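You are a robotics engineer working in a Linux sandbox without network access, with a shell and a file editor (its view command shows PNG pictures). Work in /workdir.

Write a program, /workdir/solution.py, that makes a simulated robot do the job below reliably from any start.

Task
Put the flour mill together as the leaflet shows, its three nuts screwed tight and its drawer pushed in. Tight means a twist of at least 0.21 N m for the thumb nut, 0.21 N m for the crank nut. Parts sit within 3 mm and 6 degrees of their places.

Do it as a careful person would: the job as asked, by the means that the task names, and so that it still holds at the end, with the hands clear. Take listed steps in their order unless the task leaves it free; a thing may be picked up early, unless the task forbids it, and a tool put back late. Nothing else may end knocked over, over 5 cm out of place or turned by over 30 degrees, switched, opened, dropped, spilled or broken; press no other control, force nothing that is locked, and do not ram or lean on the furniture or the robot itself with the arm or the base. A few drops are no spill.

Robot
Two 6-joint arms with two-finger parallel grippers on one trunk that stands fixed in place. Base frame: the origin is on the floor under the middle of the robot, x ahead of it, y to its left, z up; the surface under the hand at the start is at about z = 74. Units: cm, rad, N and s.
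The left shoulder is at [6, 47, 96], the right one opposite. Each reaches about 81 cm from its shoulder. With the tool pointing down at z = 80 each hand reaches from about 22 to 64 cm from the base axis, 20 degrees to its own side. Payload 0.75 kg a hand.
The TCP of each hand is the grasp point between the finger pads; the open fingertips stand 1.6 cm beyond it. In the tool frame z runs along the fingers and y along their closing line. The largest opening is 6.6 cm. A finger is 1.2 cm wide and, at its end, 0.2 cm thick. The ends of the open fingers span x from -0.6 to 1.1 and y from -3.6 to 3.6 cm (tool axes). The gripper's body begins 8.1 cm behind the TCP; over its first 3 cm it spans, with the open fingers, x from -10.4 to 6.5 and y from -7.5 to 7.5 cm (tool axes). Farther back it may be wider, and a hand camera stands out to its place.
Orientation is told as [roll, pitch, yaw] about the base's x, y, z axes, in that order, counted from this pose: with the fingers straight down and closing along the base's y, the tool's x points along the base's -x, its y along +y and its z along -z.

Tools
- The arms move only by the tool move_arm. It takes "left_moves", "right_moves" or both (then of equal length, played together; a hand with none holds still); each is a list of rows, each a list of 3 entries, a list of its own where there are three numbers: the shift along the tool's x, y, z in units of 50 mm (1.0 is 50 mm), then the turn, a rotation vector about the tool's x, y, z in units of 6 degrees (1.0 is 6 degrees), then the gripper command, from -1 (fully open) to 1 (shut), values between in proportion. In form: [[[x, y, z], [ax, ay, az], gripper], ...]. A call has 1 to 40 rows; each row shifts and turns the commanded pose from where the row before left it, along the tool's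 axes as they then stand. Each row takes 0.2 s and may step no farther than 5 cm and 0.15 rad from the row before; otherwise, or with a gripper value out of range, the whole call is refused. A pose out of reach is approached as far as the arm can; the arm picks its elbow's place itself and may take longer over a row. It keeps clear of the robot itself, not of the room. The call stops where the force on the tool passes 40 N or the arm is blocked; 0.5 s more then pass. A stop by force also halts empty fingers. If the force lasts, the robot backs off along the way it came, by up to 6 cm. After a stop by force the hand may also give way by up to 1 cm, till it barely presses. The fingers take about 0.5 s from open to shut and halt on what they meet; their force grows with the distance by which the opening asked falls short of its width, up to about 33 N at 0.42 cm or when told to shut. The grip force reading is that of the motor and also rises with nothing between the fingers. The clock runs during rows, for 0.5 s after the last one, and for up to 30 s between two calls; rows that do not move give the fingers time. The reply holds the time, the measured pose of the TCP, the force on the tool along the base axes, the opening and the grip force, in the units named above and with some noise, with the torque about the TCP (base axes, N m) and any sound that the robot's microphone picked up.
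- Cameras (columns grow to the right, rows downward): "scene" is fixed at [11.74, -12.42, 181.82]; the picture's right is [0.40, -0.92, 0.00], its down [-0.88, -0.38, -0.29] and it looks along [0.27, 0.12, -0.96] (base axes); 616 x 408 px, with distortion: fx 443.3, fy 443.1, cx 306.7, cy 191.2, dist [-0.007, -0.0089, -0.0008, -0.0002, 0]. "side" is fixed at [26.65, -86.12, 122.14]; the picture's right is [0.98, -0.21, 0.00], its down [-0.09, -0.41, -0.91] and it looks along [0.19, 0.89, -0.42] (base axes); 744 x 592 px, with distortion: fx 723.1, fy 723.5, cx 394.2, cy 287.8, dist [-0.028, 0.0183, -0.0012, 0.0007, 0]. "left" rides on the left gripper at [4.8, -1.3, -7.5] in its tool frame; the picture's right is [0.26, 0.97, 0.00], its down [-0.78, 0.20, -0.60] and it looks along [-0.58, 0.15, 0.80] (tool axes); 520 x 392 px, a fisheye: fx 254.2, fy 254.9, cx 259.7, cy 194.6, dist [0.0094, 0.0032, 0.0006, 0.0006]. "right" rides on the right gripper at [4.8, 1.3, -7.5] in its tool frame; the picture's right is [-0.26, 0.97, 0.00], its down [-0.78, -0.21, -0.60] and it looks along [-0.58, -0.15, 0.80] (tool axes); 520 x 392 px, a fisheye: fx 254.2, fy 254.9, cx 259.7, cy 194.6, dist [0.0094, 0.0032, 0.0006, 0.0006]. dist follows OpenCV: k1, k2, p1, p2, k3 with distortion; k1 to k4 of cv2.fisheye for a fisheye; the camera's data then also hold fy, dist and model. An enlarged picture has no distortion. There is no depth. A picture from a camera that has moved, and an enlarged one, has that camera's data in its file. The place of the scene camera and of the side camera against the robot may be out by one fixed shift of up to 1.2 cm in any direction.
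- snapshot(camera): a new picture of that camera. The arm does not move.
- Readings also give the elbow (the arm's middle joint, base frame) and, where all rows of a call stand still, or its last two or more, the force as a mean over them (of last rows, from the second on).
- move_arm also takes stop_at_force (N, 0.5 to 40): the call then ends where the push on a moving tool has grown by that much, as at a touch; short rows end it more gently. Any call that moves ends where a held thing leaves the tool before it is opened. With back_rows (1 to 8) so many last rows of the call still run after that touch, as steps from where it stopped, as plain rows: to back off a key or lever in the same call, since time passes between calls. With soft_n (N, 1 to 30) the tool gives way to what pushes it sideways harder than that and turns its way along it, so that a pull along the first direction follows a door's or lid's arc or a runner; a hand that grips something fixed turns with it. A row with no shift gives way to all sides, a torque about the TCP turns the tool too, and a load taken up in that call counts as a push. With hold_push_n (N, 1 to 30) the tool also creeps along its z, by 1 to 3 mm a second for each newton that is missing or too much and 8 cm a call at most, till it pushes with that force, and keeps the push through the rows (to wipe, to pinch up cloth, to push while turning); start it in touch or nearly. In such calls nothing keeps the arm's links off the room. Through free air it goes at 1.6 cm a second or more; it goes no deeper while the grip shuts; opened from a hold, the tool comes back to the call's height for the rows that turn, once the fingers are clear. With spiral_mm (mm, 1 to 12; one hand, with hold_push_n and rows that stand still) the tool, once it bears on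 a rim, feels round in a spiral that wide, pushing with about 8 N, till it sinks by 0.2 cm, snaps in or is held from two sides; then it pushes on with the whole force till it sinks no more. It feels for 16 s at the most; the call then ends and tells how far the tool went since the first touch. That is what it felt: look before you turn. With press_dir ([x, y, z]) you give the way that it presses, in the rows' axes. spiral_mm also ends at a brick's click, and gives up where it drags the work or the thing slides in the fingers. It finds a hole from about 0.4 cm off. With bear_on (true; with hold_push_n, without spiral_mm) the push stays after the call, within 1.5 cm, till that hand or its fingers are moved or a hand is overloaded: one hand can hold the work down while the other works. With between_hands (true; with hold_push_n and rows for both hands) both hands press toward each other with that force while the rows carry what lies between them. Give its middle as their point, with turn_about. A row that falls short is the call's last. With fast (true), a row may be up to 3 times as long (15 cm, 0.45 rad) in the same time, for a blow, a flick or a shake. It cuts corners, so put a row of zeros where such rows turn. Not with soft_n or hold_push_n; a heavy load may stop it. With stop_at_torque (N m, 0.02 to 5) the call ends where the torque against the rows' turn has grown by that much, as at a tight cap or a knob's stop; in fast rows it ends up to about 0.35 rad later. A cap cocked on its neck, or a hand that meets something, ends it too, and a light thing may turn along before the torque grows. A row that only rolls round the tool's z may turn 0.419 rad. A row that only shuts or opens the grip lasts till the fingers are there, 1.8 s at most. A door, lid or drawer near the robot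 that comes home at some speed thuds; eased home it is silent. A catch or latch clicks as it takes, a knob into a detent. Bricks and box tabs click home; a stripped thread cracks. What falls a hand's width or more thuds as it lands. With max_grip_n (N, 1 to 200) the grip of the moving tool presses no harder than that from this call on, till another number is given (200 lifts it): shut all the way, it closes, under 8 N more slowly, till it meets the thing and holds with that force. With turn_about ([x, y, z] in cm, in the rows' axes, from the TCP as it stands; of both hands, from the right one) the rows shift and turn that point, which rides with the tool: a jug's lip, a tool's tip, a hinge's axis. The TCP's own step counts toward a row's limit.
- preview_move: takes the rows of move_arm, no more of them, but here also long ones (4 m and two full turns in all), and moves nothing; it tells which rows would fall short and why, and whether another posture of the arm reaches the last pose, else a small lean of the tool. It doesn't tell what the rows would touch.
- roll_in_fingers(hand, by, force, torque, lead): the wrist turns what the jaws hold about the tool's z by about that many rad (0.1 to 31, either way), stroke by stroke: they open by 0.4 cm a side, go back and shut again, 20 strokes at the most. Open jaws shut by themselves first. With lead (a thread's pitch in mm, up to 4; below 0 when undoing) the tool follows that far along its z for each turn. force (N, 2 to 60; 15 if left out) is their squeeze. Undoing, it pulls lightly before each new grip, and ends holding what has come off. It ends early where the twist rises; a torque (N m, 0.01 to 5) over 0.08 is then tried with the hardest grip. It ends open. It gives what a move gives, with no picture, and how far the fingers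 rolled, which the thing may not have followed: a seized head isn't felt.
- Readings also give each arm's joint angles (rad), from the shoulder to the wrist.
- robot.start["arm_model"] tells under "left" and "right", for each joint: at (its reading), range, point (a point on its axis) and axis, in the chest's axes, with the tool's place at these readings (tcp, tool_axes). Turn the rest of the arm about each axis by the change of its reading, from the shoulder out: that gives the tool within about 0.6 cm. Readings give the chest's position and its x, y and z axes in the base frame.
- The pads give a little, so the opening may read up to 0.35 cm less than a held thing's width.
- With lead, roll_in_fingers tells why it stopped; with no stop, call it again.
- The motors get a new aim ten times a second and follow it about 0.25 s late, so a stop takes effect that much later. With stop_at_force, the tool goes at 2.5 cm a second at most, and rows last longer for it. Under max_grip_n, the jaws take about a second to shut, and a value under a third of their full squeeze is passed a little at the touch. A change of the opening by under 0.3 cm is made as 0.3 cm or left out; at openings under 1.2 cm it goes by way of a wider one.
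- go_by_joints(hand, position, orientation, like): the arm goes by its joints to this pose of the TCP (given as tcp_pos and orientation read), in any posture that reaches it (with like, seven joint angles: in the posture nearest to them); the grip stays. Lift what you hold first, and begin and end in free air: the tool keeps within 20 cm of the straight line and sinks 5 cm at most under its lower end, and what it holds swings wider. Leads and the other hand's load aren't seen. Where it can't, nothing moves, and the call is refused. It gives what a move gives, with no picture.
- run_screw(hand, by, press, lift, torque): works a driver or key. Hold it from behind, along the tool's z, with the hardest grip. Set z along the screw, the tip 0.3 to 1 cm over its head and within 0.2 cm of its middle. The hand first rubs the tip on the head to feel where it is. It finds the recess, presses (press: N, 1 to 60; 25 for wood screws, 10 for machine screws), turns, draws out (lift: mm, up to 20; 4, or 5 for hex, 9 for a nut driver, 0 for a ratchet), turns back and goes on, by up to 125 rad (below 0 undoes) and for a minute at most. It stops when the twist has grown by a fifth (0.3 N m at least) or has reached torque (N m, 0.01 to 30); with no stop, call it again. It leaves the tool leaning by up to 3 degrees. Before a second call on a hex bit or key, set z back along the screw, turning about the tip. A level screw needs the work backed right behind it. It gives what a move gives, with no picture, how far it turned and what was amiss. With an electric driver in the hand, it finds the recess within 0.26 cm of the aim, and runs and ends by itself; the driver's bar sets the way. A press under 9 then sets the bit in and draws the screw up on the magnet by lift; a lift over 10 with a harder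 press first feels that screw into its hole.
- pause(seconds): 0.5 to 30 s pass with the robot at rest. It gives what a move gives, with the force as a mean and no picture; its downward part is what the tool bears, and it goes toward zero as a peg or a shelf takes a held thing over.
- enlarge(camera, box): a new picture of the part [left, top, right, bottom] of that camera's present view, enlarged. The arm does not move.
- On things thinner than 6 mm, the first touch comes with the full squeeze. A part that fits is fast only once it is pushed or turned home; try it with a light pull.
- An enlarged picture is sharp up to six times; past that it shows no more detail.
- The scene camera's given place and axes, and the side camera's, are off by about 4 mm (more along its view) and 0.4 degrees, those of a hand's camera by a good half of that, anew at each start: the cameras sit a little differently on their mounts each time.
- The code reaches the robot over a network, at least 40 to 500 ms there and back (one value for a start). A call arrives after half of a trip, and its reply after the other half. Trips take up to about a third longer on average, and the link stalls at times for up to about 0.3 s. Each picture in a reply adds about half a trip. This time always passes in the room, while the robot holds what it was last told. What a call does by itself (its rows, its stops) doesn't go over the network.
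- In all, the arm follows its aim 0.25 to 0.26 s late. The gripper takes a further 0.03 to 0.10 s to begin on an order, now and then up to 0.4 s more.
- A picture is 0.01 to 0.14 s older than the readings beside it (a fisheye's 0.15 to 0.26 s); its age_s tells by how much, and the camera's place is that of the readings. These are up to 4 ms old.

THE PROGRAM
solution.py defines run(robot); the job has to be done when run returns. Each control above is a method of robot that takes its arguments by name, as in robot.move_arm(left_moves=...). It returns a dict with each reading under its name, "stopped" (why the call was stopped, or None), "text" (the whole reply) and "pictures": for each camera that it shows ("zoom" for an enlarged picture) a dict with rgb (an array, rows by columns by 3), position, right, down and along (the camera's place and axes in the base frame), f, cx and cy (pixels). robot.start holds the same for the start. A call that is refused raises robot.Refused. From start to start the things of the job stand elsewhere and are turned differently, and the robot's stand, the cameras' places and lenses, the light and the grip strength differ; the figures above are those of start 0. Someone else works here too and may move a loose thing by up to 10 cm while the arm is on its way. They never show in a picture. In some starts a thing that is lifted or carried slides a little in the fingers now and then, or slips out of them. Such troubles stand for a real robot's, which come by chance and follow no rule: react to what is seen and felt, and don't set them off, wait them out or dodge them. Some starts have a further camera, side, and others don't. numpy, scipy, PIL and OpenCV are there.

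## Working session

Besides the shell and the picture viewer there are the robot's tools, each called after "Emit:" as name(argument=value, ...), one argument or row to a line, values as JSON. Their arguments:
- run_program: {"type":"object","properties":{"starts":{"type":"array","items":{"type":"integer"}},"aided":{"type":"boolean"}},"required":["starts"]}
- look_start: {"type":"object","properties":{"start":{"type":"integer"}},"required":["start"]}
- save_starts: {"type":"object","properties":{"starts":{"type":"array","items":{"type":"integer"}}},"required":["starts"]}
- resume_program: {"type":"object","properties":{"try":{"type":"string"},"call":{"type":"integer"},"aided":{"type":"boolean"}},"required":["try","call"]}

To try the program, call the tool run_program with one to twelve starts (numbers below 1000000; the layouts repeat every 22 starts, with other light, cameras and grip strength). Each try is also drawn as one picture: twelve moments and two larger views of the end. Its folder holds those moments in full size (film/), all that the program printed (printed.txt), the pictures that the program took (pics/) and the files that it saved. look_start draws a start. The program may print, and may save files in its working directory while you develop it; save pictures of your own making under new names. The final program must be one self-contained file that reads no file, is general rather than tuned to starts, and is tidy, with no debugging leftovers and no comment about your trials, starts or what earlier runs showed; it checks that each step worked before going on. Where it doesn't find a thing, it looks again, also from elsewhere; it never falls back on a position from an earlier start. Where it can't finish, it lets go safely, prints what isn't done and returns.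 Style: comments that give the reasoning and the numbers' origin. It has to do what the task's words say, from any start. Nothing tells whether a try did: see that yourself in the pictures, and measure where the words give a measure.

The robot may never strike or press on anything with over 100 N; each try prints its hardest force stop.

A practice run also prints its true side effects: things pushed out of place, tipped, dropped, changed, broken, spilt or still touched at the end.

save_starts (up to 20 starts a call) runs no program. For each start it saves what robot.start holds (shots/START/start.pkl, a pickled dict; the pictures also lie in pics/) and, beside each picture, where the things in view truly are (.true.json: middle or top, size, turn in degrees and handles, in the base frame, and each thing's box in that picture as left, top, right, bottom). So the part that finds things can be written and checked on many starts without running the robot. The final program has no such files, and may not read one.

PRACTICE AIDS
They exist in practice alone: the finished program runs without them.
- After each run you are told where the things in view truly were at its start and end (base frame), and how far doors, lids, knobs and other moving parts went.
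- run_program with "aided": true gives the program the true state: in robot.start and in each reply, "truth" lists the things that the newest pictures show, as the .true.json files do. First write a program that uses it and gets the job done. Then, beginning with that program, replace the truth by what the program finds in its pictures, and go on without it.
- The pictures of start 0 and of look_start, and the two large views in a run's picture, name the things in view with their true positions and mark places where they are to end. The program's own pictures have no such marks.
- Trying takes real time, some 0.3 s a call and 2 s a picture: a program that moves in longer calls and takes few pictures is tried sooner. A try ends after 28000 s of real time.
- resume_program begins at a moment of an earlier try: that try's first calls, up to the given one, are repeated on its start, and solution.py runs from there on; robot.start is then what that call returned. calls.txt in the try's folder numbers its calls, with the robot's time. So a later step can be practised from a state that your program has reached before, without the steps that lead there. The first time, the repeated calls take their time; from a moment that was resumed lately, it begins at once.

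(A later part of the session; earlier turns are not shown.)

View /workdir/pics/m1.png

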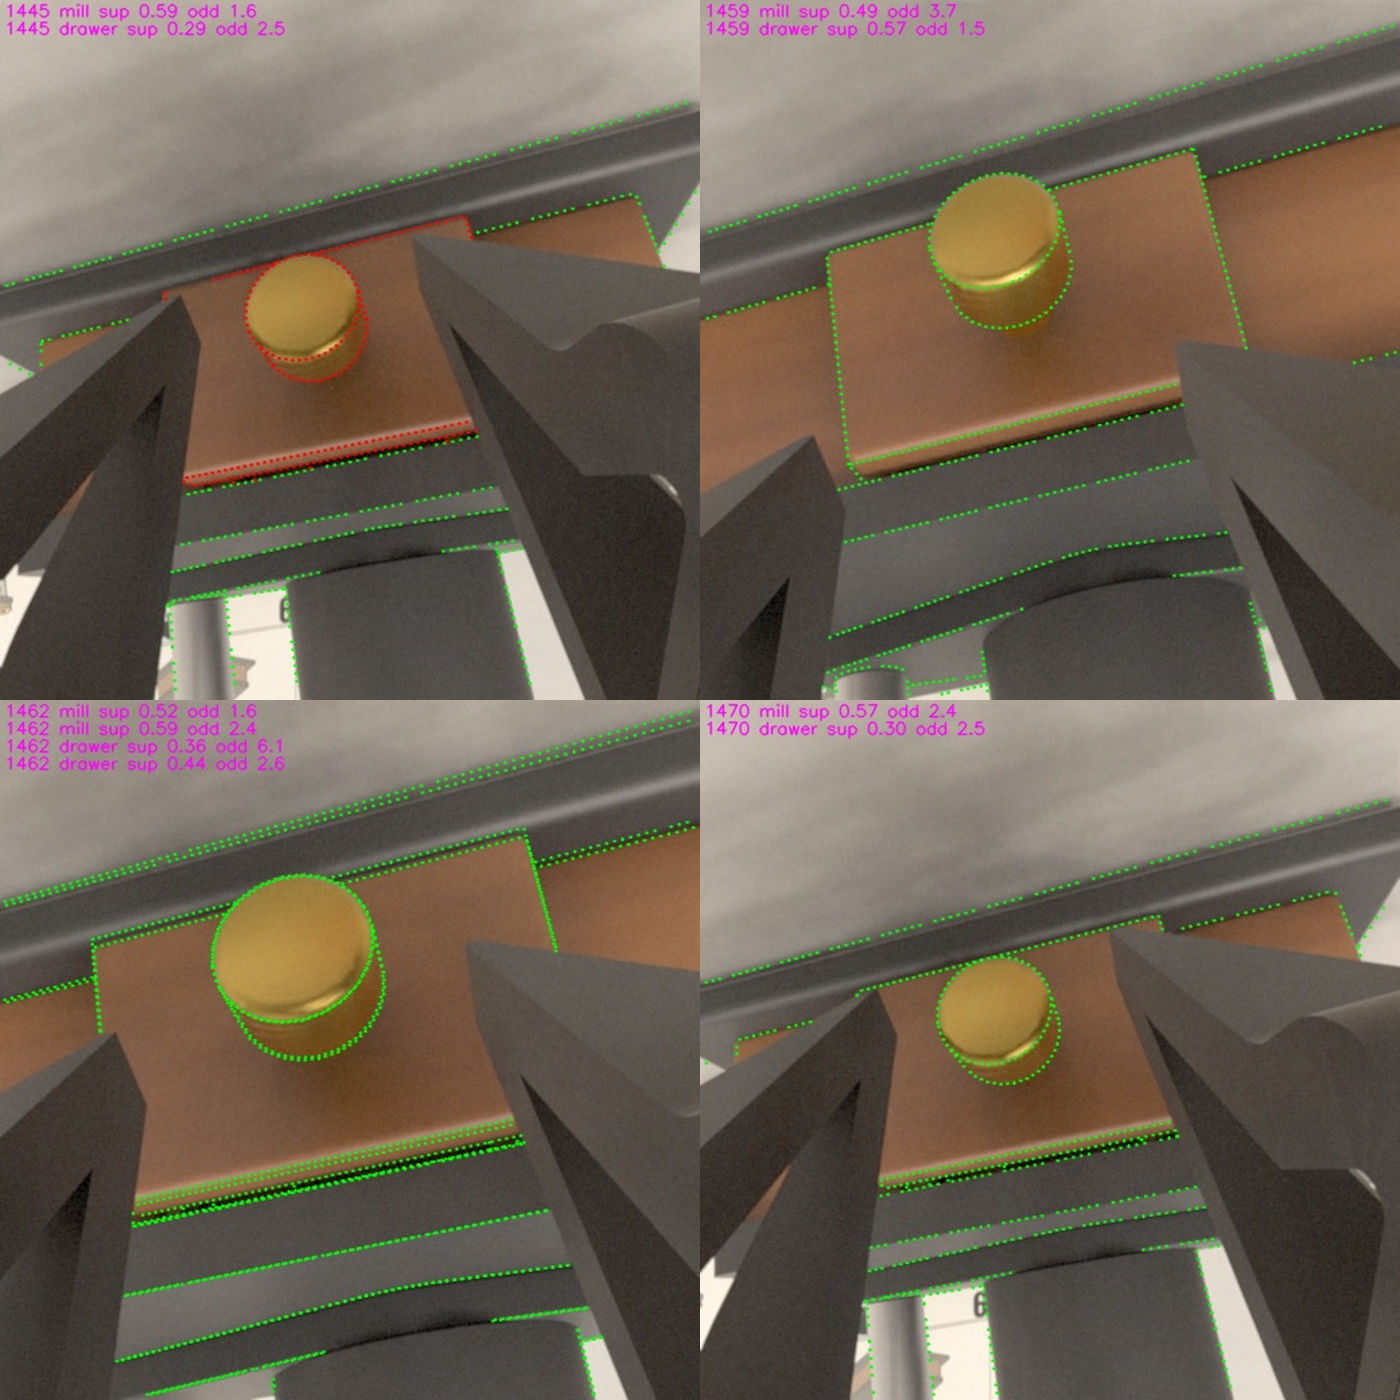

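```bash
cd /workdir; cat src/87_crank.py
```

```text
# ---------------------------------------------------------------------------
# The crank by its knob, and the drawer's last push
# ---------------------------------------------------------------------------

KNOB_HOLDS = pinches((CRANK_ARM, 0, 4.0), 2.6, (35, 42, 25, 52, 62))


def arc(first, last, step=SWING_STEP):
    return np.linspace(first, last, int(abs(last - first) / step) + 2)


def crank_at(world, angle):
    return world.base.pose @ flat(0, 0, CRANK_FOOT, angle)


def knob_strokes(world, arm, crank, goal):
    """For each hold on the knob, how far it takes the crank toward the goal: (merit, hold, angles)."""
    space, now = Space(world, arm, without=(crank, world.other(arm))), yaw_of(crank.local)
    short = wrap(goal - now)
    for hold, whole in itertools.product(KNOB_HOLDS, (short, short - math.copysign(2 * math.pi, short))):
        start = crank_at(world, now) @ hold.hand
        eases, angles = [ease(space, [start, backed(start, HOVER)], hold.opening)], [now]
        if eases[0] is None:
            continue
        for angle in arc(now, now + whole)[1:]:
            T = crank_at(world, angle) @ hold.hand
            eases.append(ease(space, [T, backed(T, 3.0)], hold.opening))
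            if eases[-1] is None or eases[-1] < -2.5:
                break
            angles.append(angle)
        left = abs(now + whole - angles[-1])
        if len(angles) > 1:
            yield min(eases[:len(angles)]) - hold.toll - 2 * left - 3 * (left > 0.01), hold, angles


def grip_knob(world, arm, crank, hold):
    park(world, world.other(arm))
    reach_for(world, arm, crank, hold)
    shut_on(arm, crank, hold.width)


def seat_crank(world, crank, angle, doubt):
    """Till its nut is tight, the crank droops by up to 4 degrees on the square."""
    crank.reset(world.base, flat(0, 0, CRANK_FOOT, angle), sigmas(0.05, (1.0, 3.0, doubt)))


def lead_crank(world, arm, crank, hand, first, last):
    """The burr drags and the arm is soft, so the hand is led on by as much as it stays behind."""
    angles = arc(first, last, 0.1)[1:]
    for _ in range(3):
        arm.follow([arm.need(crank_at(world, angle) @ hand) for angle in angles], free=False)
        x, y, _ = apply(inverse(world.base.pose) @ arm.pose @ inverse(hand), (CRANK_ARM, 0, 4.0))
        behind = wrap(last - math.atan2(y, x))
        note('      behind', behind / DEG)
        if abs(behind) < 1.0 * DEG:
            break
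        angles = angles[-1] + np.clip(behind, -0.1, 0.1) * np.array([0.5, 0.9])
    arm.relax()
    world.base.loosen(PUSHED[0] / 3)
    seat_crank(world, crank, last - behind, 2)


def turn_crank(world, crank, goal, within):
    """Swing the crank to this angle in the base's axes; the hand turns with it, so that nothing slips."""
    for _ in range(6):
        if abs(wrap(goal - yaw_of(crank.local))) < within:
            return
        strokes = [(stroke, arm) for arm in world.arms for stroke in knob_strokes(world, arm, crank, goal)]
        if not strokes:
            break
        (_, hold, angles), arm = max(strokes, key=lambda pair: pair[0][0])
        note('   crank', arm.side, round(angles[0] / DEG), round(angles[-1] / DEG))
        grip_knob(world, arm, crank, hold)
        lead_crank(world, arm, crank, hold.hand, angles[0] + wrap(yaw_of(crank.local) - angles[0]), angles[-1])
        withdraw(arm, hold.opening)
        survey(world, arm)
        confirm(world, arm, crank)
    raise Trouble("the crank cannot be turned to its place")


def holding_plans(world, nut, holder):
    """How this hand can hold the knob while the other turns the nut: (merit, holder, the crank's angle, hold)."""
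    crank, = world.all("crank")
    # The crank lies along the bridge, toward the holder; best where it is also to end.
    angle = 0.0 if apply(inverse(world.base.pose), holder.shoulder)[0] > 0 else math.pi
    arm = world.other(holder)
    space = Space(world, holder, (crank, arm))
    for hold in KNOB_HOLDS:
        # The soft arm gives way by about 2 cm under the nut's twist.
        poses = [crank_at(world, angle - give) @ hold.hand for give in (0, 2 / CRANK_ARM)]
        worth = ease(space, poses + [backed(poses[0], HOVER)], hold.opening)
        if worth is not None and worth > -1.5:
            clouds = [body_cloud(holder, holder.need(T), hold.width) for T in poses]
            swing = best_swing(world, arm, nut, (crank, holder), clouds + [apply(crank_at(world, angle), crank.cloud)])
            if swing:
                yield swing.merit + worth - hold.toll - 0.3 * angle, holder, angle, hold


def tighten_crank_nut(world, nut, seat):
    """The spindle would turn with the nut, so the other hand holds the crank meanwhile."""
    crank, = world.all("crank")
    plans = [plan for holder in world.arms for plan in holding_plans(world, nut, holder)]
    if not plans:
        raise Trouble("no hand can hold the crank while the other turns its nut")
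    _, holder, angle, hold = max(plans, key=lambda plan: plan[0])
    turn_crank(world, crank, angle, 12 * DEG)     # the rest is done in the holding grip
    grip_knob(world, holder, crank, hold)
    try:
        lead_crank(world, holder, crank, hold.hand, angle + wrap(yaw_of(crank.local) - angle), angle)
        arm, given = world.other(holder), holder.need(crank_at(world, angle - 2 / CRANK_ARM) @ hold.hand)
        swing = best_swing(world, arm, nut, also=[body_cloud(holder, given, hold.width)])
        if not swing:
            raise Trouble("there is no room to turn the crank nut")
        screw_down(world, arm, nut, seat, swing)
        park(world, arm)
    finally:
        withdraw(holder, hold.opening)
        seat_crank(world, crank, yaw_of(crank.local), 6)
    confirm(world, holder, crank)


def push_drawer(world, drawer, seat):
    """Push the drawer home, with a fingertip on its front at either side of the knob."""
    plans = []
    for arm, tilt in itertools.product(world.arms, (42, 35, 48)):
        R = tool_axes(math.pi / 2, tilt * DEG)
        hand = pose((0, -3.81, 2.5) - R @ (FINGER[-1][1], 0, TIP), R)
        poses = [drawer.pose @ shifted(hand, (0, -1.0, 0)), world.base.pose @ seat @ shifted(hand, (0, -0.5, 0))]
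        worth = ease(Space(world, arm, without=(drawer, world.other(arm))), poses, 4.0)
        if worth is not None:
            plans.append((worth - 0.1 * norm(arm.pose[:3, 3] - poses[0][:3, 3]), arm, hand))
    if not plans:
        raise Trouble("no hand can push the drawer")
    _, arm, hand = max(plans, key=lambda plan: plan[0])
    park(world, world.other(arm))
    reach_for(world, arm, drawer, Hold(shifted(hand, (0, -1.0, 0)), 2.5, 0.0))
    inward = world.base.pose[:3, 1]
    for push in (2.0, 5.0, 9.0):     # the mill itself slides at about 15 N
        home = world.base.pose @ seat @ hand
        arm.follow(arm.line(shifted(home, 0.2 * inward), 0.35), False, push * inward, PAD)
        arm.follow(arm.line(shifted(home, -2.0 * inward), 0.6), free=False)
        drawer.reset(world.base, seat, sigmas((0.08, 0.1, 0.02), 0.3))
        picture = world.close_up(arm.side, drawer, border=2.0)
        world.see(picture, world.base, PUSHED[:1])
        seen = world.see(picture, drawer, (sigmas((0.1, 0.4, 0.02), 1), sigmas((0.1, 1.5, 0.05), 1)))
        note('   drawer', push, seen, drawer.local[:3, 3] - seat[:3, 3])
        if seen and drawer.local[1, 3] > seat[1, 3] - 0.2:
            return
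    raise Trouble("the drawer does not go home")
```

```bash
cd /workdir; cat src/90_job.py; cat dev/lib.py; cat dev/sol_whole.py
```

```text
# ---------------------------------------------------------------------------
# The job
# ---------------------------------------------------------------------------

# The leaflet's steps. seat: the part's foot in the base's axes, from the heights of what lies under it;
# gates: how far above that it meets the tip of a stud, a shoulder or a hole; low: where the hand lets go.
# lead: how far before the first gate its way begins; the drawer's is short, or the hand would meet the shelf.
Step = collections.namedtuple("Step", "name kind seat gates low lead", defaults=(0.0, 2.5))
STEPS = [
    Step("lower bushing", "bushing", (0, 0, 5.75), [1.05]),
    Step("spindle", "spindle", (0, 0, 5.85), [1.8]),
    Step("cone burr", "burr", (0, 0, 8.2), [13.15, 2.45]),
    Step("burr housing", "housing", (0, 0, PLATE_TOP), [12.2]),
    Step("first spacer", "spacer", (STUD_X, 0, 7.56), [11.44]),
    Step("second spacer", "spacer", (-STUD_X, 0, 7.56), [11.44]),
    Step("hopper", "hopper", (0, 0, 10.72), [10.6, 0.68]),
    Step("bridge", "bridge", (0, 0, 16.36), [5.0, 2.64]),
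    Step("upper bushing", "bushing", (0, 0, 16.31), [5.04, 1.05]),
    Step("first thumb nut", "thumb nut", (-STUD_X, 0, 17.36), [1.64], 0.65),
    Step("second thumb nut", "thumb nut", (STUD_X, 0, 17.36), [1.64], 0.65),
    Step("crank", "crank", (0, 0, CRANK_FOOT), [3.05, 1.77]),
    Step("crank nut", "crank nut", (0, 0, 20.3), [1.05], 0.65),
    Step("drawer", "drawer", (0, -2.16, 1.2), [9.5, 9.1], 4.2, 1.2),
]
TRIES = 8


class Fitting:
    """One step of the leaflet, with what is known about it from one try to the next."""

    def __init__(self, world, step):
        self.world, self.step = world, step
        self.thing = self.plan = self.way = None
        self.failed = []       # plans whose holds did not get the part to its place
        self.on = False
        self.axes = pose(R=rot((math.pi / 2, 0, 0))) if step.kind == "drawer" else np.eye(4)
        self.fold = {"crank": 4, "crank nut": ROUND}.get(step.kind, KINDS[step.kind].fold)

    @property
    def seat(self):
        world, yaw = self.world, 0.0
        if self.step.kind == "spindle":  # its square is set so that either hand can bring the crank straight on
            left, right = (apply(inverse(world.base.pose), arm.shoulder) for arm in world.arms)
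            yaw = np.angle(sum(np.exp(4j * math.atan2(y, x)) for x, y, _ in (left, right))) / 4
        elif self.step.kind in ("burr", "crank"):
            yaw = yaw_of(world.all("spindle")[0].local)
        return flat(*self.step.seat, yaw)

    @property
    def course(self):
        """The pose at which the hand lets go, and the shift from there to where the way begins."""
        frame, step = self.world.base.pose @ self.seat, self.step
        out = (frame @ self.axes)[:3, 2]
        return shifted(frame, step.low * out), (step.gates[0] + step.lead - step.low) * out

    def choose(self):
        """Of two like parts, the one that is easier to bring; the one on this stud's side is preferred."""
        world = self.world
        loose = [thing for thing in world.all(self.step.kind) if thing.parent is None]
        if len(loose) == 1:
            return loose[0]
        there = both(world, loose[0], *self.course)

        def worth(thing):
            plan = best_plan(both(world, thing, thing.pose), there)
            aside = apply(inverse(world.base.pose), thing.pose[:3, 3])[0]
            return (plan.ease if plan else -20) + 0.01 * self.step.seat[0] * aside
        return max(loose, key=worth)

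    def way_for(self, arm, turn):
        seat, nose = spun(self.seat, turn), (0, 0, 0)
        if self.step.kind == "drawer":     # it has 0.4 cm of room above it, and is carried in at half of that
            seat, nose = raised(seat, 0.2), (0, 6.05, 2.1)
        return Way(self.world, arm, seat, self.axes, self.step.gates[0] + 0.15, nose)

    def take_up(self):
        """Get the part into a hand, and onto its way."""
        world, thing, gate = self.world, self.thing, self.step.gates[0]
        if thing.parent in world.arms and (self.plan in self.failed
                                           or not self.way.is_open(self.step.low, gate + self.step.lead)):
            self.way = None
            lay_by(world, thing.parent)    # it needs a new hold
        if thing.parent is world.base:    # it is stuck on its way
            here = both(world, thing, thing.pose, 0 * UP)
            plan = best_plan(here, here)
            if not plan:
                raise Trouble(f"no hand can get at the {thing.kind}")
            take(world, thing, plan, 0 * UP)
            now = yaw_of(inverse(world.base.pose @ self.seat) @ thing.pose)
            self.way = self.way_for(plan.arm, now - wrap(now, 2 * math.pi / self.fold))
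            return
        if thing.parent is None:
            self.way = None
            self.plan = fetch(world, thing, *self.course, self.fold, self.failed)
            self.way = self.way_for(self.plan.arm, self.plan.there)
        try:
            self.way.approach(gate, self.step.lead)
        except Trouble:
            if self.way.arm.gap > 0.15:    # a part may slip out of the best of holds
                self.failed.append(self.plan)
            raise
        if not self.way.is_open(self.step.low, gate + 1.0):
            raise Trouble(f"the {thing.kind} has slid in the fingers")

    def put_on(self):
        world, thing, step = self.world, self.thing, self.step
        self.take_up()
        way = self.way
        pass_gates(way, step.gates)
        if "nut" in step.kind:   # it stops where its thread takes
            way.sink(step.low - 0.1, 0.5, 3.0)
        else:
            work_down(way, step.low + 0.25, *way.pace)
            way.go(step.low - 0.1, push=2.0 * (step.low == 0))
        note('   seat', way.offset[:3], way.offset[3:] / DEG)
        if not let_go(world, way.arm, world.base):
            thing.known = False
            raise Trouble(f"the {thing.kind} is not seen in its place")
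        self.check()

    def check(self):
        """The part is to sit within 3 mm and 6 degrees; once seen there, it is known to rest on its seat."""
        thing, step = self.thing, self.step
        x, y, height = apply(inverse(self.seat @ self.axes), thing.local[:3, 3])
        note('   check', step.name, round(x, 2), round(y, 2), round(height, 2), round(lean_of(thing.local) / DEG, 1), round(yaw_of(thing.local) / DEG))
        lean = lean_of(thing.local)     # on a crank that droops, it lifts the hub's middle
        if math.hypot(x, y) > 0.5 or lean > 8 * DEG or height > step.low + (0.5 if step.low else 0.25 + 1.1 * lean):
            raise Trouble(f"the {thing.kind} is not home")
        place = apply(self.seat @ self.axes, (0, 0, height if step.low else 0))
        thing.reset(self.world.base, flat(*place, yaw_of(thing.local)), sigmas(0.03, (0.25, 0.25, 2)))
        if step.kind == "crank":
            seat_crank(self.world, thing, yaw_of(thing.local), 2)
        self.on = True

    def secure(self):
        world, thing, kind = self.world, self.thing, self.step.kind
        if kind == "thumb nut":
            tighten_thumb_nut(world, thing, self.seat)
        elif kind == "crank nut":
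            tighten_crank_nut(world, thing, self.seat)
        elif kind == "drawer":
            push_drawer(world, thing, self.seat)
        if "nut" in kind:
            thing.local = self.seat
        if kind not in ("spindle", "crank"):     # these two go on turning
            world.absorb(thing)

    def sort_out(self):
        """After a mishap: get the hands free of the work, and learn where the part is now."""
        thing, way, gate = self.thing, self.way, self.step.gates[0]
        free_hands(self.world, way and way.arm)
        if way and way.arm.held and norm(way.offset[:2]) < 3.5 and way.height < gate + 1.0:
            way.aside = np.zeros(3)
            way.go(gate + 1.5)
        if way and not thing.known and not self.on:
            self.seek_on_way()

    def seek_on_way(self):
        """A part that left the fingers over its place has slid down to its seat, or to one of its gates."""
        world, thing, way = self.world, self.thing, self.way
        for name in (way.arm.side, "side", "scene"):
            for height in [self.step.low] + self.step.gates if name in world.cameras else []:
                thing.reset(world.base, way.seat @ self.axes @ pose(height * UP) @ inverse(self.axes), SLID[0])
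                picture = world.close_up(name, thing, border=2.0)
                world.see(picture, world.base, PUSHED[:1])
                if world.see(picture, thing, SLID[1:]) and thing.support > 0.45:
                    thing.known = True
                    return
        thing.hang_on(None)
        thing.fell = True

    def attempt(self):
        take_stock(self.world)
        if not self.thing or self.thing.parent is None:
            self.thing = self.choose()
        self.on = self.on and self.thing.parent is self.world.base
        if not self.on and self.thing.parent is self.world.base:
            with contextlib.suppress(Trouble):
                self.check()
        if not self.on:
            self.put_on()
        self.secure()


def holds_still(world, arm):
    """Whatever keeps the fingers apart is still between them, however it has slid."""
    arm.grip(0)
    if arm.gap < 0.15:
        return False
    world.look(arm.side, arm.held, [(2.5 ** 2) * slip for slip in map(arm.held.wander, slips(arm))], 2.0)
    return True


def get_clear(world, arm):
    """Open an empty hand, and draw it back from whatever it is near."""
    if arm.opening == 0:
        arm.grip(arm.gap + 1.5)
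    if Space(world, arm).hand_room(arm.pose, arm.q, arm.gap) < 1.0:
        arm.follow(arm.line(raised(backed(arm.pose, 3.0), 0.5), 0.6), free=False)


def free_hands(world, busy=None):
    """Set down what is still in a hand, other than the busy one, and draw the empty hands clear."""
    for arm in world.arms:
        if arm.held and not holds_still(world, arm):
            arm.held.hang_on(None)
            arm.held.known, arm.held.fell, arm.held = False, True, None
        if not arm.held:
            get_clear(world, arm)
    for arm in world.arms:
        if arm.held and arm is not busy:
            lay_by(world, arm)


def keep_at(name, attempt, sort_out):
    for left in range(TRIES - 1, -1, -1):
        try:
            if left < TRIES - 1:
                sort_out()
            return attempt()
        except Trouble as trouble:
            if not left:
                raise
            print(f"{name}: {trouble}; trying again")


def prepare(world):
    """Fold the arms away, out of the cameras' view, and learn how the hands' cameras sit."""
    for arm in world.arms:
        arm.rest()
        arm.follow(joint_line(arm.q, arm.need(rest_pose(arm))))     # up and outward, over everything
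        world.set_camera(arm)


def leave(world):
    """Set down whatever is still in a hand, and take the hands away."""
    with contextlib.suppress(Trouble):
        free_hands(world)
    for arm in world.arms:
        with contextlib.suppress(Trouble):
            if not arm.held:
                park(world, arm)


def run(robot):
    world, to_do = World(robot), list(STEPS)

    def all_clear():
        free_hands(world)
        take_stock(world)

    try:
        prepare(world)
        keep_at("kit", lambda: (find_all(world), get_bearings(world)), all_clear)
        try:
            keep_at("base", lambda: place_base(world), all_clear)
        except Trouble as trouble:     # the job may still be done where it stands
            print(f"base: {trouble}; it stays where it is")
            all_clear()
        while to_do:
            note('#####', to_do[0].name, world)
            fitting = Fitting(world, to_do[0])
            keep_at(to_do[0].name, fitting.attempt, fitting.sort_out)
            to_do.pop(0)
        keep_at("crank", lambda: turn_crank(world, world.all("crank")[0], 0.0, 2.5 * DEG), all_clear)
        print("The mill is put together.")
    except Trouble as trouble:
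        print(f"Stopped: {trouble}. Not done: {', '.join(step.name for step in to_do) or 'aligning the crank'}.")
    leave(world)
"""Development: loads src/*.py into one namespace, with logging hooks."""
import glob, os, pickle, sys, time, json
for _f in sorted(glob.glob('/workdir/src/*.py')): exec(compile(open(_f).read(),_f,'exec'))
np.set_printoptions(precision=2,suppress=True,linewidth=200)
cv2.setNumThreads(1)
NAMES={'flour mill base':'base','bushing':'bushing','spindle':'spindle','cone burr':'burr','burr housing':'housing','hopper':'hopper','spacer':'spacer','bridge bar':'bridge','crank':'crank','thumb nut':'thumb nut','crank nut':'crank nut','flour drawer':'drawer','mill parts board':'board'}
def true_pose(t):
    T=flat(t['centre'][0],t['centre'][1],t['foot_top_z'][0],t['yaw']*DEG)
    if 'leaflet' in t['name'] and 'size' in t: T=T@pose((0,-1.4,0))
    return T@pose((-4.89,0,0)) if t['name']=='crank' else T
def draw(pic,items,gamma=0.6):
    im=np.uint8(255*(pic.rgb/255.)**gamma).copy()
    for px,col in items:
        for x,y in px: cv2.circle(im,(int(round(x*16)),int(round(y*16))),10,col,-1,cv2.LINE_AA,4)
    return im
class Counted:
    """Counts calls, keeps the newest truth."""
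    def __init__(s,robot,n=0): s._r=robot; s.n=n; s.start=robot.start; s.Refused=robot.Refused; s.truth={}; s.clock=0
    def __getattr__(s,name):
        if name.startswith('_') or name in('seen','last_truth'): raise AttributeError(name)
        f=getattr(s._r,name)
        def call(**kw):
            s.n+=1; r=f(**kw); s.clock=r.get('clock',s.clock)
            if 'truth' in r: s.last_truth=r['truth']
            return r
        return call
    def __getstate__(s): return dict(n=s.n,start=None,truth={},clock=s.clock,seen=s.__dict__.get('seen',[]))
LOG=dict(fits=[],pic=None,n=0,robot=None,items=[],text=[])
_fit=fit
def flush():
    if LOG['pic'] is not None and LOG['items']:
        os.makedirs('ov',exist_ok=True); im=draw(LOG['pic'],LOG['items'])
        for k,t in enumerate(LOG['text']): cv2.putText(im,t,(3,12+13*k),0,0.42,(255,0,255),1,cv2.LINE_AA)
        cv2.imwrite('ov/%04d.jpg'%LOG['n'],im[...,::-1])
    LOG['items']=[]; LOG['text']=[]
def prior_key(name): return LOG['n'],name
def fit(picture,mesh,T,prior,screens):
    t0=time.process_time(); m=_fit(picture,mesh,T,prior,screens)
    if LOG['robot'] is None: return m
    if picture is not LOG['pic']: flush(); LOG['pic']=picture; LOG['n']=LOG['robot'].n
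    name=getattr(mesh,'name','fingers')
    if m is None: return m
    T1=T@twist(m.twist); p,d=outline(picture,mesh,T1,screens,5)
    if LOG.get('last')==prior_key(name) and LOG['items'] and m.support<LOG['sup']+0.04 and norm(T[:3,3]-LOG['T'][:3,3])<0.01: return m
    LOG['T']=T
    LOG['items'].append((picture.project(apply(T1,p)),(0,255,0) if m.support>0.3 else (255,0,0)))
    LOG['text'].append('%d %s sup %.2f odd %.1f'%(LOG['n'],name,m.support,m.oddness))
    print('   fit %d %-9s %s f%4d sup %.2f odd %.1f n %4d d'%(LOG['n'],name,picture.camera.name[:2],picture.f,m.support,m.oddness,m.count),np.r_[m.twist[:3]*10,m.twist[3:]/DEG].round(1),'%.2fs'%(time.process_time()-t0))
    LOG['last']=prior_key(name); LOG['sup']=m.support
    if m.support>0.25 and LOG.get('keep'):
        os.makedirs('fits',exist_ok=True)
        if picture.camera.arm: pickle.dump(dict(name=name,T=T1,prior=prior,screens=None if screens is None else screens.astype(np.float32),pic={k:getattr(picture,k) for k in ('f','fy','centre','model','dist','told')},png=cv2.imencode('.jpg',picture.rgb,[1,97])[1]),open('fits/%04d_%s.pkl'%(LOG['n'],name.replace(' ','')),'wb'))
    return m
import atexit; atexit.register(flush)
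def save(world,tag,**more):
    flush(); os.makedirs('state',exist_ok=True); n=world.robot.n
    pickle.dump((world,more),open('state/%04d_%s.pkl'%(n,tag),'wb')); print('== saved',n,tag,'clock',world.robot.clock)
def load(path,robot):
    world,more=pickle.load(open(path,'rb')); r=world.robot; r._r=robot; r.start=robot.start; r.Refused=robot.Refused; LOG['robot']=r
    for a in world.arms: a.take(robot.start) if a.side+'_tcp_pos' in robot.start else None
    return world,more
def show_truth(world,*things):
    tr=world.robot.snapshot(camera='side' if 'side' in world.cameras else 'scene').get('truth',[])
    for th in things:
        c=apply(th.pose,th.mesh.middle); cand=[t for t in tr if NAMES.get(t['name'])==th.kind]
        if not cand: print('   truth: no',th.kind); continue
        t=min(cand,key=lambda t:norm(c-t['centre'])); print('   truth',th.kind,t['centre'],'yaw',t['yaw'],'tilt',t['tilt'],'| belief',c,'yaw %.1f tilt %.1f'%(yaw_of(th.pose)/DEG,lean_of(th.pose)/DEG))

def note(*args):
    if args and isinstance(args[-1],World):
        w=args[-1]; tell_truth(); print(*args[:-1],'clock',getattr(w.robot,'clock',0),'cpu %.0f'%time.process_time(),flush=True)
        if isinstance(w.robot,Counted): save(w,args[1].replace(' ','_'))
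    else: print(*args,flush=True)
_add=World.add
def _named(self,kind,mesh):
    mesh.name=kind; return _add(self,kind,mesh)
World.add=_named
_joined=Mesh.joined
def _j(self,other,T):
    m=_joined(self,other,T); m.name='mill'; return m
Mesh.joined=_j
NAMES['flour mill leaflet']='leaflet'
def truth_find(w,truth=None):
    """Stand-in for find_all."""
    if w.things and all(t.known for t in w.things): return
    if truth is None:
        park(w,*[a for a in w.arms if not a.held])
        truth=w.robot.snapshot(camera='scene')['truth']
    truth=[t for t in truth if t['name'] in NAMES]
    if not w.things:
        if isinstance(w.robot,Counted): truth+=[t for t in w.robot.start['truth'] if t['name'] in NAMES and t['name'] not in [u['name'] for u in truth]]
        for t in truth: w.add(NAMES[t['name']],KINDS[NAMES[t['name']]].mesh())
        w.base=w.all('base')[0]
        if not w.all('leaflet'):
            b=[t for t in truth if NAMES[t['name']]=='base'][0]; w.add('leaflet',leaflet_mesh())
            truth.append(dict(name='flour mill leaflet',centre=[b['centre'][0]+17,b['centre'][1]-19,0],foot_top_z=[74,0],yaw=-90,tilt=0))
    for th in w.things:
        if th.known: continue
        c=[t for t in truth if NAMES[t['name']]==th.kind and not any(o.known and norm(o.pose[:3,3]-true_pose(t)[:3,3])<1 for o in w.all(th.kind)) and t['foot_top_z'][0]<77]
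        if not c or c[0]['tilt']>10: raise Trouble('truth: %s is lost %s'%(th.kind,c))
        th.reset(None,true_pose(c[0]),sigmas((.3,.3,.01),(.05,.05,1.5))); th.known=True
    if w.table is None: w.table=ConvexHull(np.concatenate([apply(t.pose,t.cloud)[:,:2] for t in w.things if t.kind!='leaflet']+[[(w.base.pose[0,3]+dx,w.base.pose[1,3]-60) for dx in (-15,10)]]))
if 'find_all' not in globals(): find_all=truth_find
def tell_truth():
    r=LOG['robot']
    if r is None or not hasattr(r,'seen'): return
    for t in r.__dict__.get('last_truth',[]):
        if t['name'] in NAMES and not any(u['name']==t['name'] and norm(np.subtract(u['centre'],t['centre']))<0.3 and abs(u['tilt']-t['tilt'])<3 for u in r.seen):
            print('      truth:',t['name'],t['centre'],'yaw',t['yaw'],'tilt',t['tilt'])
    r.seen=[u for u in r.seen if u['name'] not in [t['name'] for t in r.__dict__.get('last_truth',[])]]+r.__dict__.get('last_truth',[])
def _trouble(s,*a):
    Exception.__init__(s,*a); r=LOG['robot']
    if r is not None and 'out of the' not in a[0]: print('!!',a[0],'call',r.n,'clock',r.clock,flush=True); tell_truth()
Trouble.__init__=_trouble
def whole(robot):
    r=Counted(robot); LOG['robot']=r; r.seen=list(robot.start.get('truth',[])); t0=time.process_time()
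    logged(r,lambda:lib_run(r))
def logged(r,f):
    import traceback
    out=sys.stdout; sys.stdout=open('log.txt','w',buffering=1); t0=time.process_time()
    try: f()
    except BaseException: traceback.print_exc(file=sys.stdout)
    flush(); print('calls',r.n,'clock',r.clock,'cpu %.0f'%(time.process_time()-t0)); sys.stdout.close(); sys.stdout=out
    print(*[l[:150] for l in open('log.txt').read().splitlines() if not l.startswith('   fit')][-2:],sep='\n')
lib_run=run
def _hold_repr(h):
    z=h.hand[:3,2]; tilt=math.acos(np.clip(-z[2],-1,1)); head=math.atan2(z[1],z[0]) if tilt>0.01 else 0
    return '(%d,%d%s toll %.1f)'%(round(head/DEG),round(tilt/DEG),'' if h.hand[2,0]<0.01 else ' up',h.toll)
Hold.__repr__=_hold_repr
Thing.fell=False; Thing.not_at=[]
Arm.oriented=True; Arm.misses=0
World.first_view=None; World.changes=None
import sys; sys.path.insert(0,'/workdir/dev')
import lib
run=lib.whole
```

```bash
cd /workdir; cat src/80_hands.py
```

```text
# ---------------------------------------------------------------------------
# Taking a part, and putting it in its place
# ---------------------------------------------------------------------------

# By how much a part may have moved unseen, a little or much: in the fingers, or over the table.
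SLID = (sigmas(0.12, 2), sigmas(0.5, 8))
PUSHED = (sigmas((0.3, 0.3, 0.01), (0.05, 0.05, 4)), sigmas((1.5, 1.5, 0.01), (0.05, 0.05, 15)))
TUMBLED = sigmas(0.6, 12)      # a part that has fallen may lean on something
LIFT = 3.0 * UP      # frees a part from its peg or hole on the board


def slips(arm):
    """The ways in which a held part may have slid: most readily it sinks, or pivots about the line between the pads."""
    A = adjoint(inverse(arm.held.local) @ pose(PAD))
    pivoted = A @ np.diag(sigmas((0.1, 0.03, 0.1), (1.5, 8, 1.5)) ** 2) @ A.T
    return SLID[0], sigmas((0.1, 0.1, 1.2), 2), pivoted, SLID[1]


def survey(world, arm, within=34):
    """The hand camera's whole view. The things in it tell where the hand truly is; the leaflet's print would mislead."""
    picture = world.shoot(arm.side)
    near = [t for t in sorted(world.things, key=lambda t: -t.mesh.radius)
            if t.known and t.parent is None and t.kind != "leaflet" and norm(t.pose[:3, 3] - arm.pose[:3, 3]) < within]
    if near and not arm.oriented:
        world.see_together(picture, near)
    return picture, {t: world.see(picture, t, PUSHED[:1]) for t in near}


def inspect(world, arm, thing, border=0.8):
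    """Have a close look at a thing that is not in the hand; if it is on the mill, at the mill first."""
    picture = world.close_up(arm.side, thing, border=border)
    if thing.parent is None:
        return world.see(picture, thing, PUSHED + (TUMBLED,) * thing.fell)
    world.see(picture, world.base, PUSHED[:1])
    return world.see(picture, thing, SLID)


def confirm(world, arm, thing, border=0.8, may_hide=False):
    seen = inspect(world, arm, thing, border)
    if seen:
        arm.misses = 0
    elif seen is False or not may_hide:
        arm.misses += 1
        arm.oriented &= arm.misses < 2     # twice in a row: the fault may be the hand's
        thing.known = False
        thing.not_at.append(thing.pose)
        raise Trouble(f"the {thing.kind} is not where it was")


def close_in(arm, goal, within=0.1):
    for _ in range(4):
        way = arm.miss(goal, PAD)[:3]
        if norm(way) < within:
            break
        arm.inch(way, PAD)


def reach_for(world, arm, thing, hold):
    """Bring the open fingers around a thing."""
    arm.grip(hold.opening)
    travel(world, arm, backed(thing.pose @ hold.hand, HOVER))
    survey(world, arm)
    confirm(world, arm, thing, 1.5, may_hide=True)
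    goal = thing.pose @ hold.hand
    if Space(world, arm, (thing,)).hand_room(goal, arm.need(goal), hold.opening, low=1.0) < 0.15:
        raise Trouble(f"the {thing.kind} is nearer to its neighbours than it was")
    arm.follow(arm.line(backed(goal, 2.0)))
    confirm(world, arm, thing)
    arm.follow(arm.line(backed(thing.pose @ hold.hand, 0.6), 0.5))
    close_in(arm, thing.pose @ hold.hand)


def has_width(arm, width):
    """The pads give, so the opening may read up to 0.35 cm less than the width."""
    return -0.38 < arm.gap - width < 0.3


def shut_on(arm, thing, width):
    opening = arm.opening
    arm.grip(0)
    if not has_width(arm, width):
        arm.grip(opening)
        raise Trouble(f"the fingers missed the {thing.kind}")


def pick(world, arm, thing, hold, lift=LIFT):
    reach_for(world, arm, thing, hold)
    shut_on(arm, thing, hold.width)
    thing.hang_on(arm)
    thing.loosen(SLID[0])
    arm.held, thing.not_at = thing, []
    arm.follow(arm.line(shifted(arm.pose, lift), 0.6), free=False)
    if not world.look(arm.side, thing, slips(arm)):
        raise Trouble(f"the {thing.kind} is not seen in the hand")


def withdraw(arm, opening):
    arm.grip(opening)
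    arm.follow(arm.line(backed(arm.pose, 3.0), 0.6), free=False)


def let_go(world, arm, parent):
    """Open the fingers and draw them back; True if the part is then seen."""
    thing, arm.held = arm.held, None
    thing.hang_on(parent)
    thing.loosen(SLID[0])
    withdraw(arm, arm.gap + 1.6)
    return inspect(world, arm, thing)


class Way:
    """The straight way on which a held part comes to its seat, a pose in the base's axes.

    Heights are counted from the seat along the z of `axes`, which is up for all but the drawer.
    Above the height `clear` the part is in free air. `nose` is the point of the part that goes first.
    """

    def __init__(self, world, arm, seat, axes, clear, nose=(0, 0, 0)):
        self.world, self.arm, self.held, self.seat, self.axes, self.clear = world, arm, arm.held, seat, axes, clear
        self.nose, self.aside = nose, np.zeros(3)
        # The longest step and the hardest push. The table bears a push from above; one from the side would shove the mill.
        self.pace = (1.5, 6.0) if self.frame[2, 2] > 0.9 else (0.45, 1.5)

    @property
    def frame(self):
        return self.world.base.pose @ self.seat @ self.axes

    def part_at(self, height, aside=0.0):
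        x, y, turn = self.aside + aside
        return self.frame @ flat(x, y, height, turn) @ inverse(self.axes)

    def hand_at(self, height, aside=0.0):
        return self.part_at(height, aside) @ inverse(self.held.local)

    @property
    def offset(self):
        return untwist(inverse(self.part_at(0) @ self.axes) @ self.held.pose @ self.axes)

    @property
    def height(self):
        return self.offset[2]

    def is_open(self, *heights):
        """Whether the hand, as it holds the part now, can be at these heights."""
        space = Space(self.world, self.arm)
        poses = [self.hand_at(height) for height in heights]
        path = [self.arm.angles_for(T, 0.05) for T in poses]
        return all(q is not None and space.hand_room(T, q, self.arm.gap, low=1.0) > 0.3 for T, q in zip(poses, path))

    def along(self, path, free=False, push=0.0):
        self.arm.follow(path, free, -push * self.frame[:3, 2], self.held.local[:3, 3])

    def go(self, height, push=0.0):
        self.along(self.arm.line(self.hand_at(height), 0.6), height > self.clear and not push, push)

    def inch(self, height):
        if norm(self.offset[3:]) > 1.0 * DEG:  # shifts alone let the hand's tilt drift
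            return self.go(height)
        self.arm.inch(apply(self.part_at(height), self.nose) - apply(self.held.pose, self.nose),
                      apply(self.held.local, self.nose), height > self.clear, self.frame[:3, 2])

    def sink(self, low, step, most):
        """Lower the part to this height, pushing with up to `most` N; False where it is held up."""
        push = 0.0
        while self.height > low + 0.1:
            before = self.height
            goal = max(before - step, low - 0.15)
            if push or before - goal > 0.5:
                self.go(goal, push=push)
            else:
                self.inch(goal)
            note('      sink %.2f -> %.2f push %.0f' % (before, goal, push), self.offset[:3], self.offset[3:] / DEG, self.arm.reply[self.arm.side + "_ft_force"])
            if norm(self.offset[:2]) > 1.0:
                raise Trouble(f"the {self.held.kind} is forced off its way")
            share = (before - self.height) / (before - goal)
            if share < 0.3 and push >= most:
                return False
            push = push + 1.5 if share < 0.3 else max(0.0, push - 3.0) if share > 0.9 else push
        return True

    def wiggle(self, reach, turn):
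        """Rub the part about on what holds it up; True if it has sunk."""
        before, t = self.height, np.linspace(0, 2 * math.pi, 25)[1:]
        asides = np.c_[reach * np.sin(3 * t), reach * np.sin(4 * t), turn * np.sin(2 * t)]
        self.along([self.arm.need(self.hand_at(before - 0.1, aside)) for aside in asides], push=2.0)
        note('      wiggle', self.offset[:3], self.offset[3:] / DEG)
        return self.height < before - 0.2

    def sight(self, gate):
        """Look at the held part and at the mill, near where they meet."""
        world, held = self.world, self.held
        spots = np.concatenate([apply(held.pose, held.cloud[::5]),
                                apply(self.part_at(gate), block((-1, 1), (-1, 1), (-1, 0)))])
        picture = world.shoot(self.arm.side, spots, 0.6)
        held.loosen(sigmas(0.02, 0.3))
        if not world.see(picture, held, slips(self.arm)):
            raise Trouble(f"the {held.kind} is not seen in the hand")
        world.see(picture, world.base, PUSHED[:1])
        for thing in world.all("spindle"):
            if thing.parent is world.base:
                world.see(picture, thing)

    def approach(self, gate, lead):
        """Come from anywhere to 1 cm before the first narrow place."""
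        world, arm = self.world, self.arm
        travel(world, arm, self.hand_at(gate + lead))
        if survey(world, arm)[1].get(world.base) is False:
            confirm(world, arm, world.base)
        self.sight(gate)
        self.go(gate + 1.0)


# Where a part is held up again and again, the aim is moved about by a little (cm, cm, rad).
DITHER = [(0, 0, 0), (0.07, 0, 0.05), (-0.07, 0, -0.05), (0, 0.07, 0), (0, -0.07, 0.09), (0.14, 0, -0.09),
          (-0.14, 0, 0), (0, 0.14, 0.05), (0, -0.14, -0.05)]


def edge_down(way, gate):
    """Look from just above a narrow place, and close in on it."""
    way.sight(gate)
    for _ in range(2):
        if way.height > gate + 0.4:
            way.inch(max(way.height - 0.35, gate + 0.2))
            note('      over', way.offset[:3], way.offset[3:] / DEG)


def work_down(way, low, step, most):
    """Lower the part to this height. Where it is held up: wiggle it, or lift it, look and try again."""
    for aside in DITHER:
        if way.sink(low, step, most) or way.wiggle(0.15, 0.07) and way.sink(low, step, most):
            way.aside = np.zeros(3)
            return
        stop, way.aside = way.height, np.array(aside)
        note('   blocked at', stop)
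        way.go(stop + 1.2)
        way.go(stop + 0.8)
        edge_down(way, stop)
    raise Trouble(f"the {way.held.kind} does not go on")


def pass_gates(way, gates):
    """Bring the part through its gates, the heights at which its foot meets a narrow place."""
    for gate in gates:
        if way.height > gate - 0.3:
            note('  gate', gate)
            work_down(way, gate + 0.9, *way.pace)
            edge_down(way, gate)
            work_down(way, gate - 0.3, 0.3, 1.5)
```

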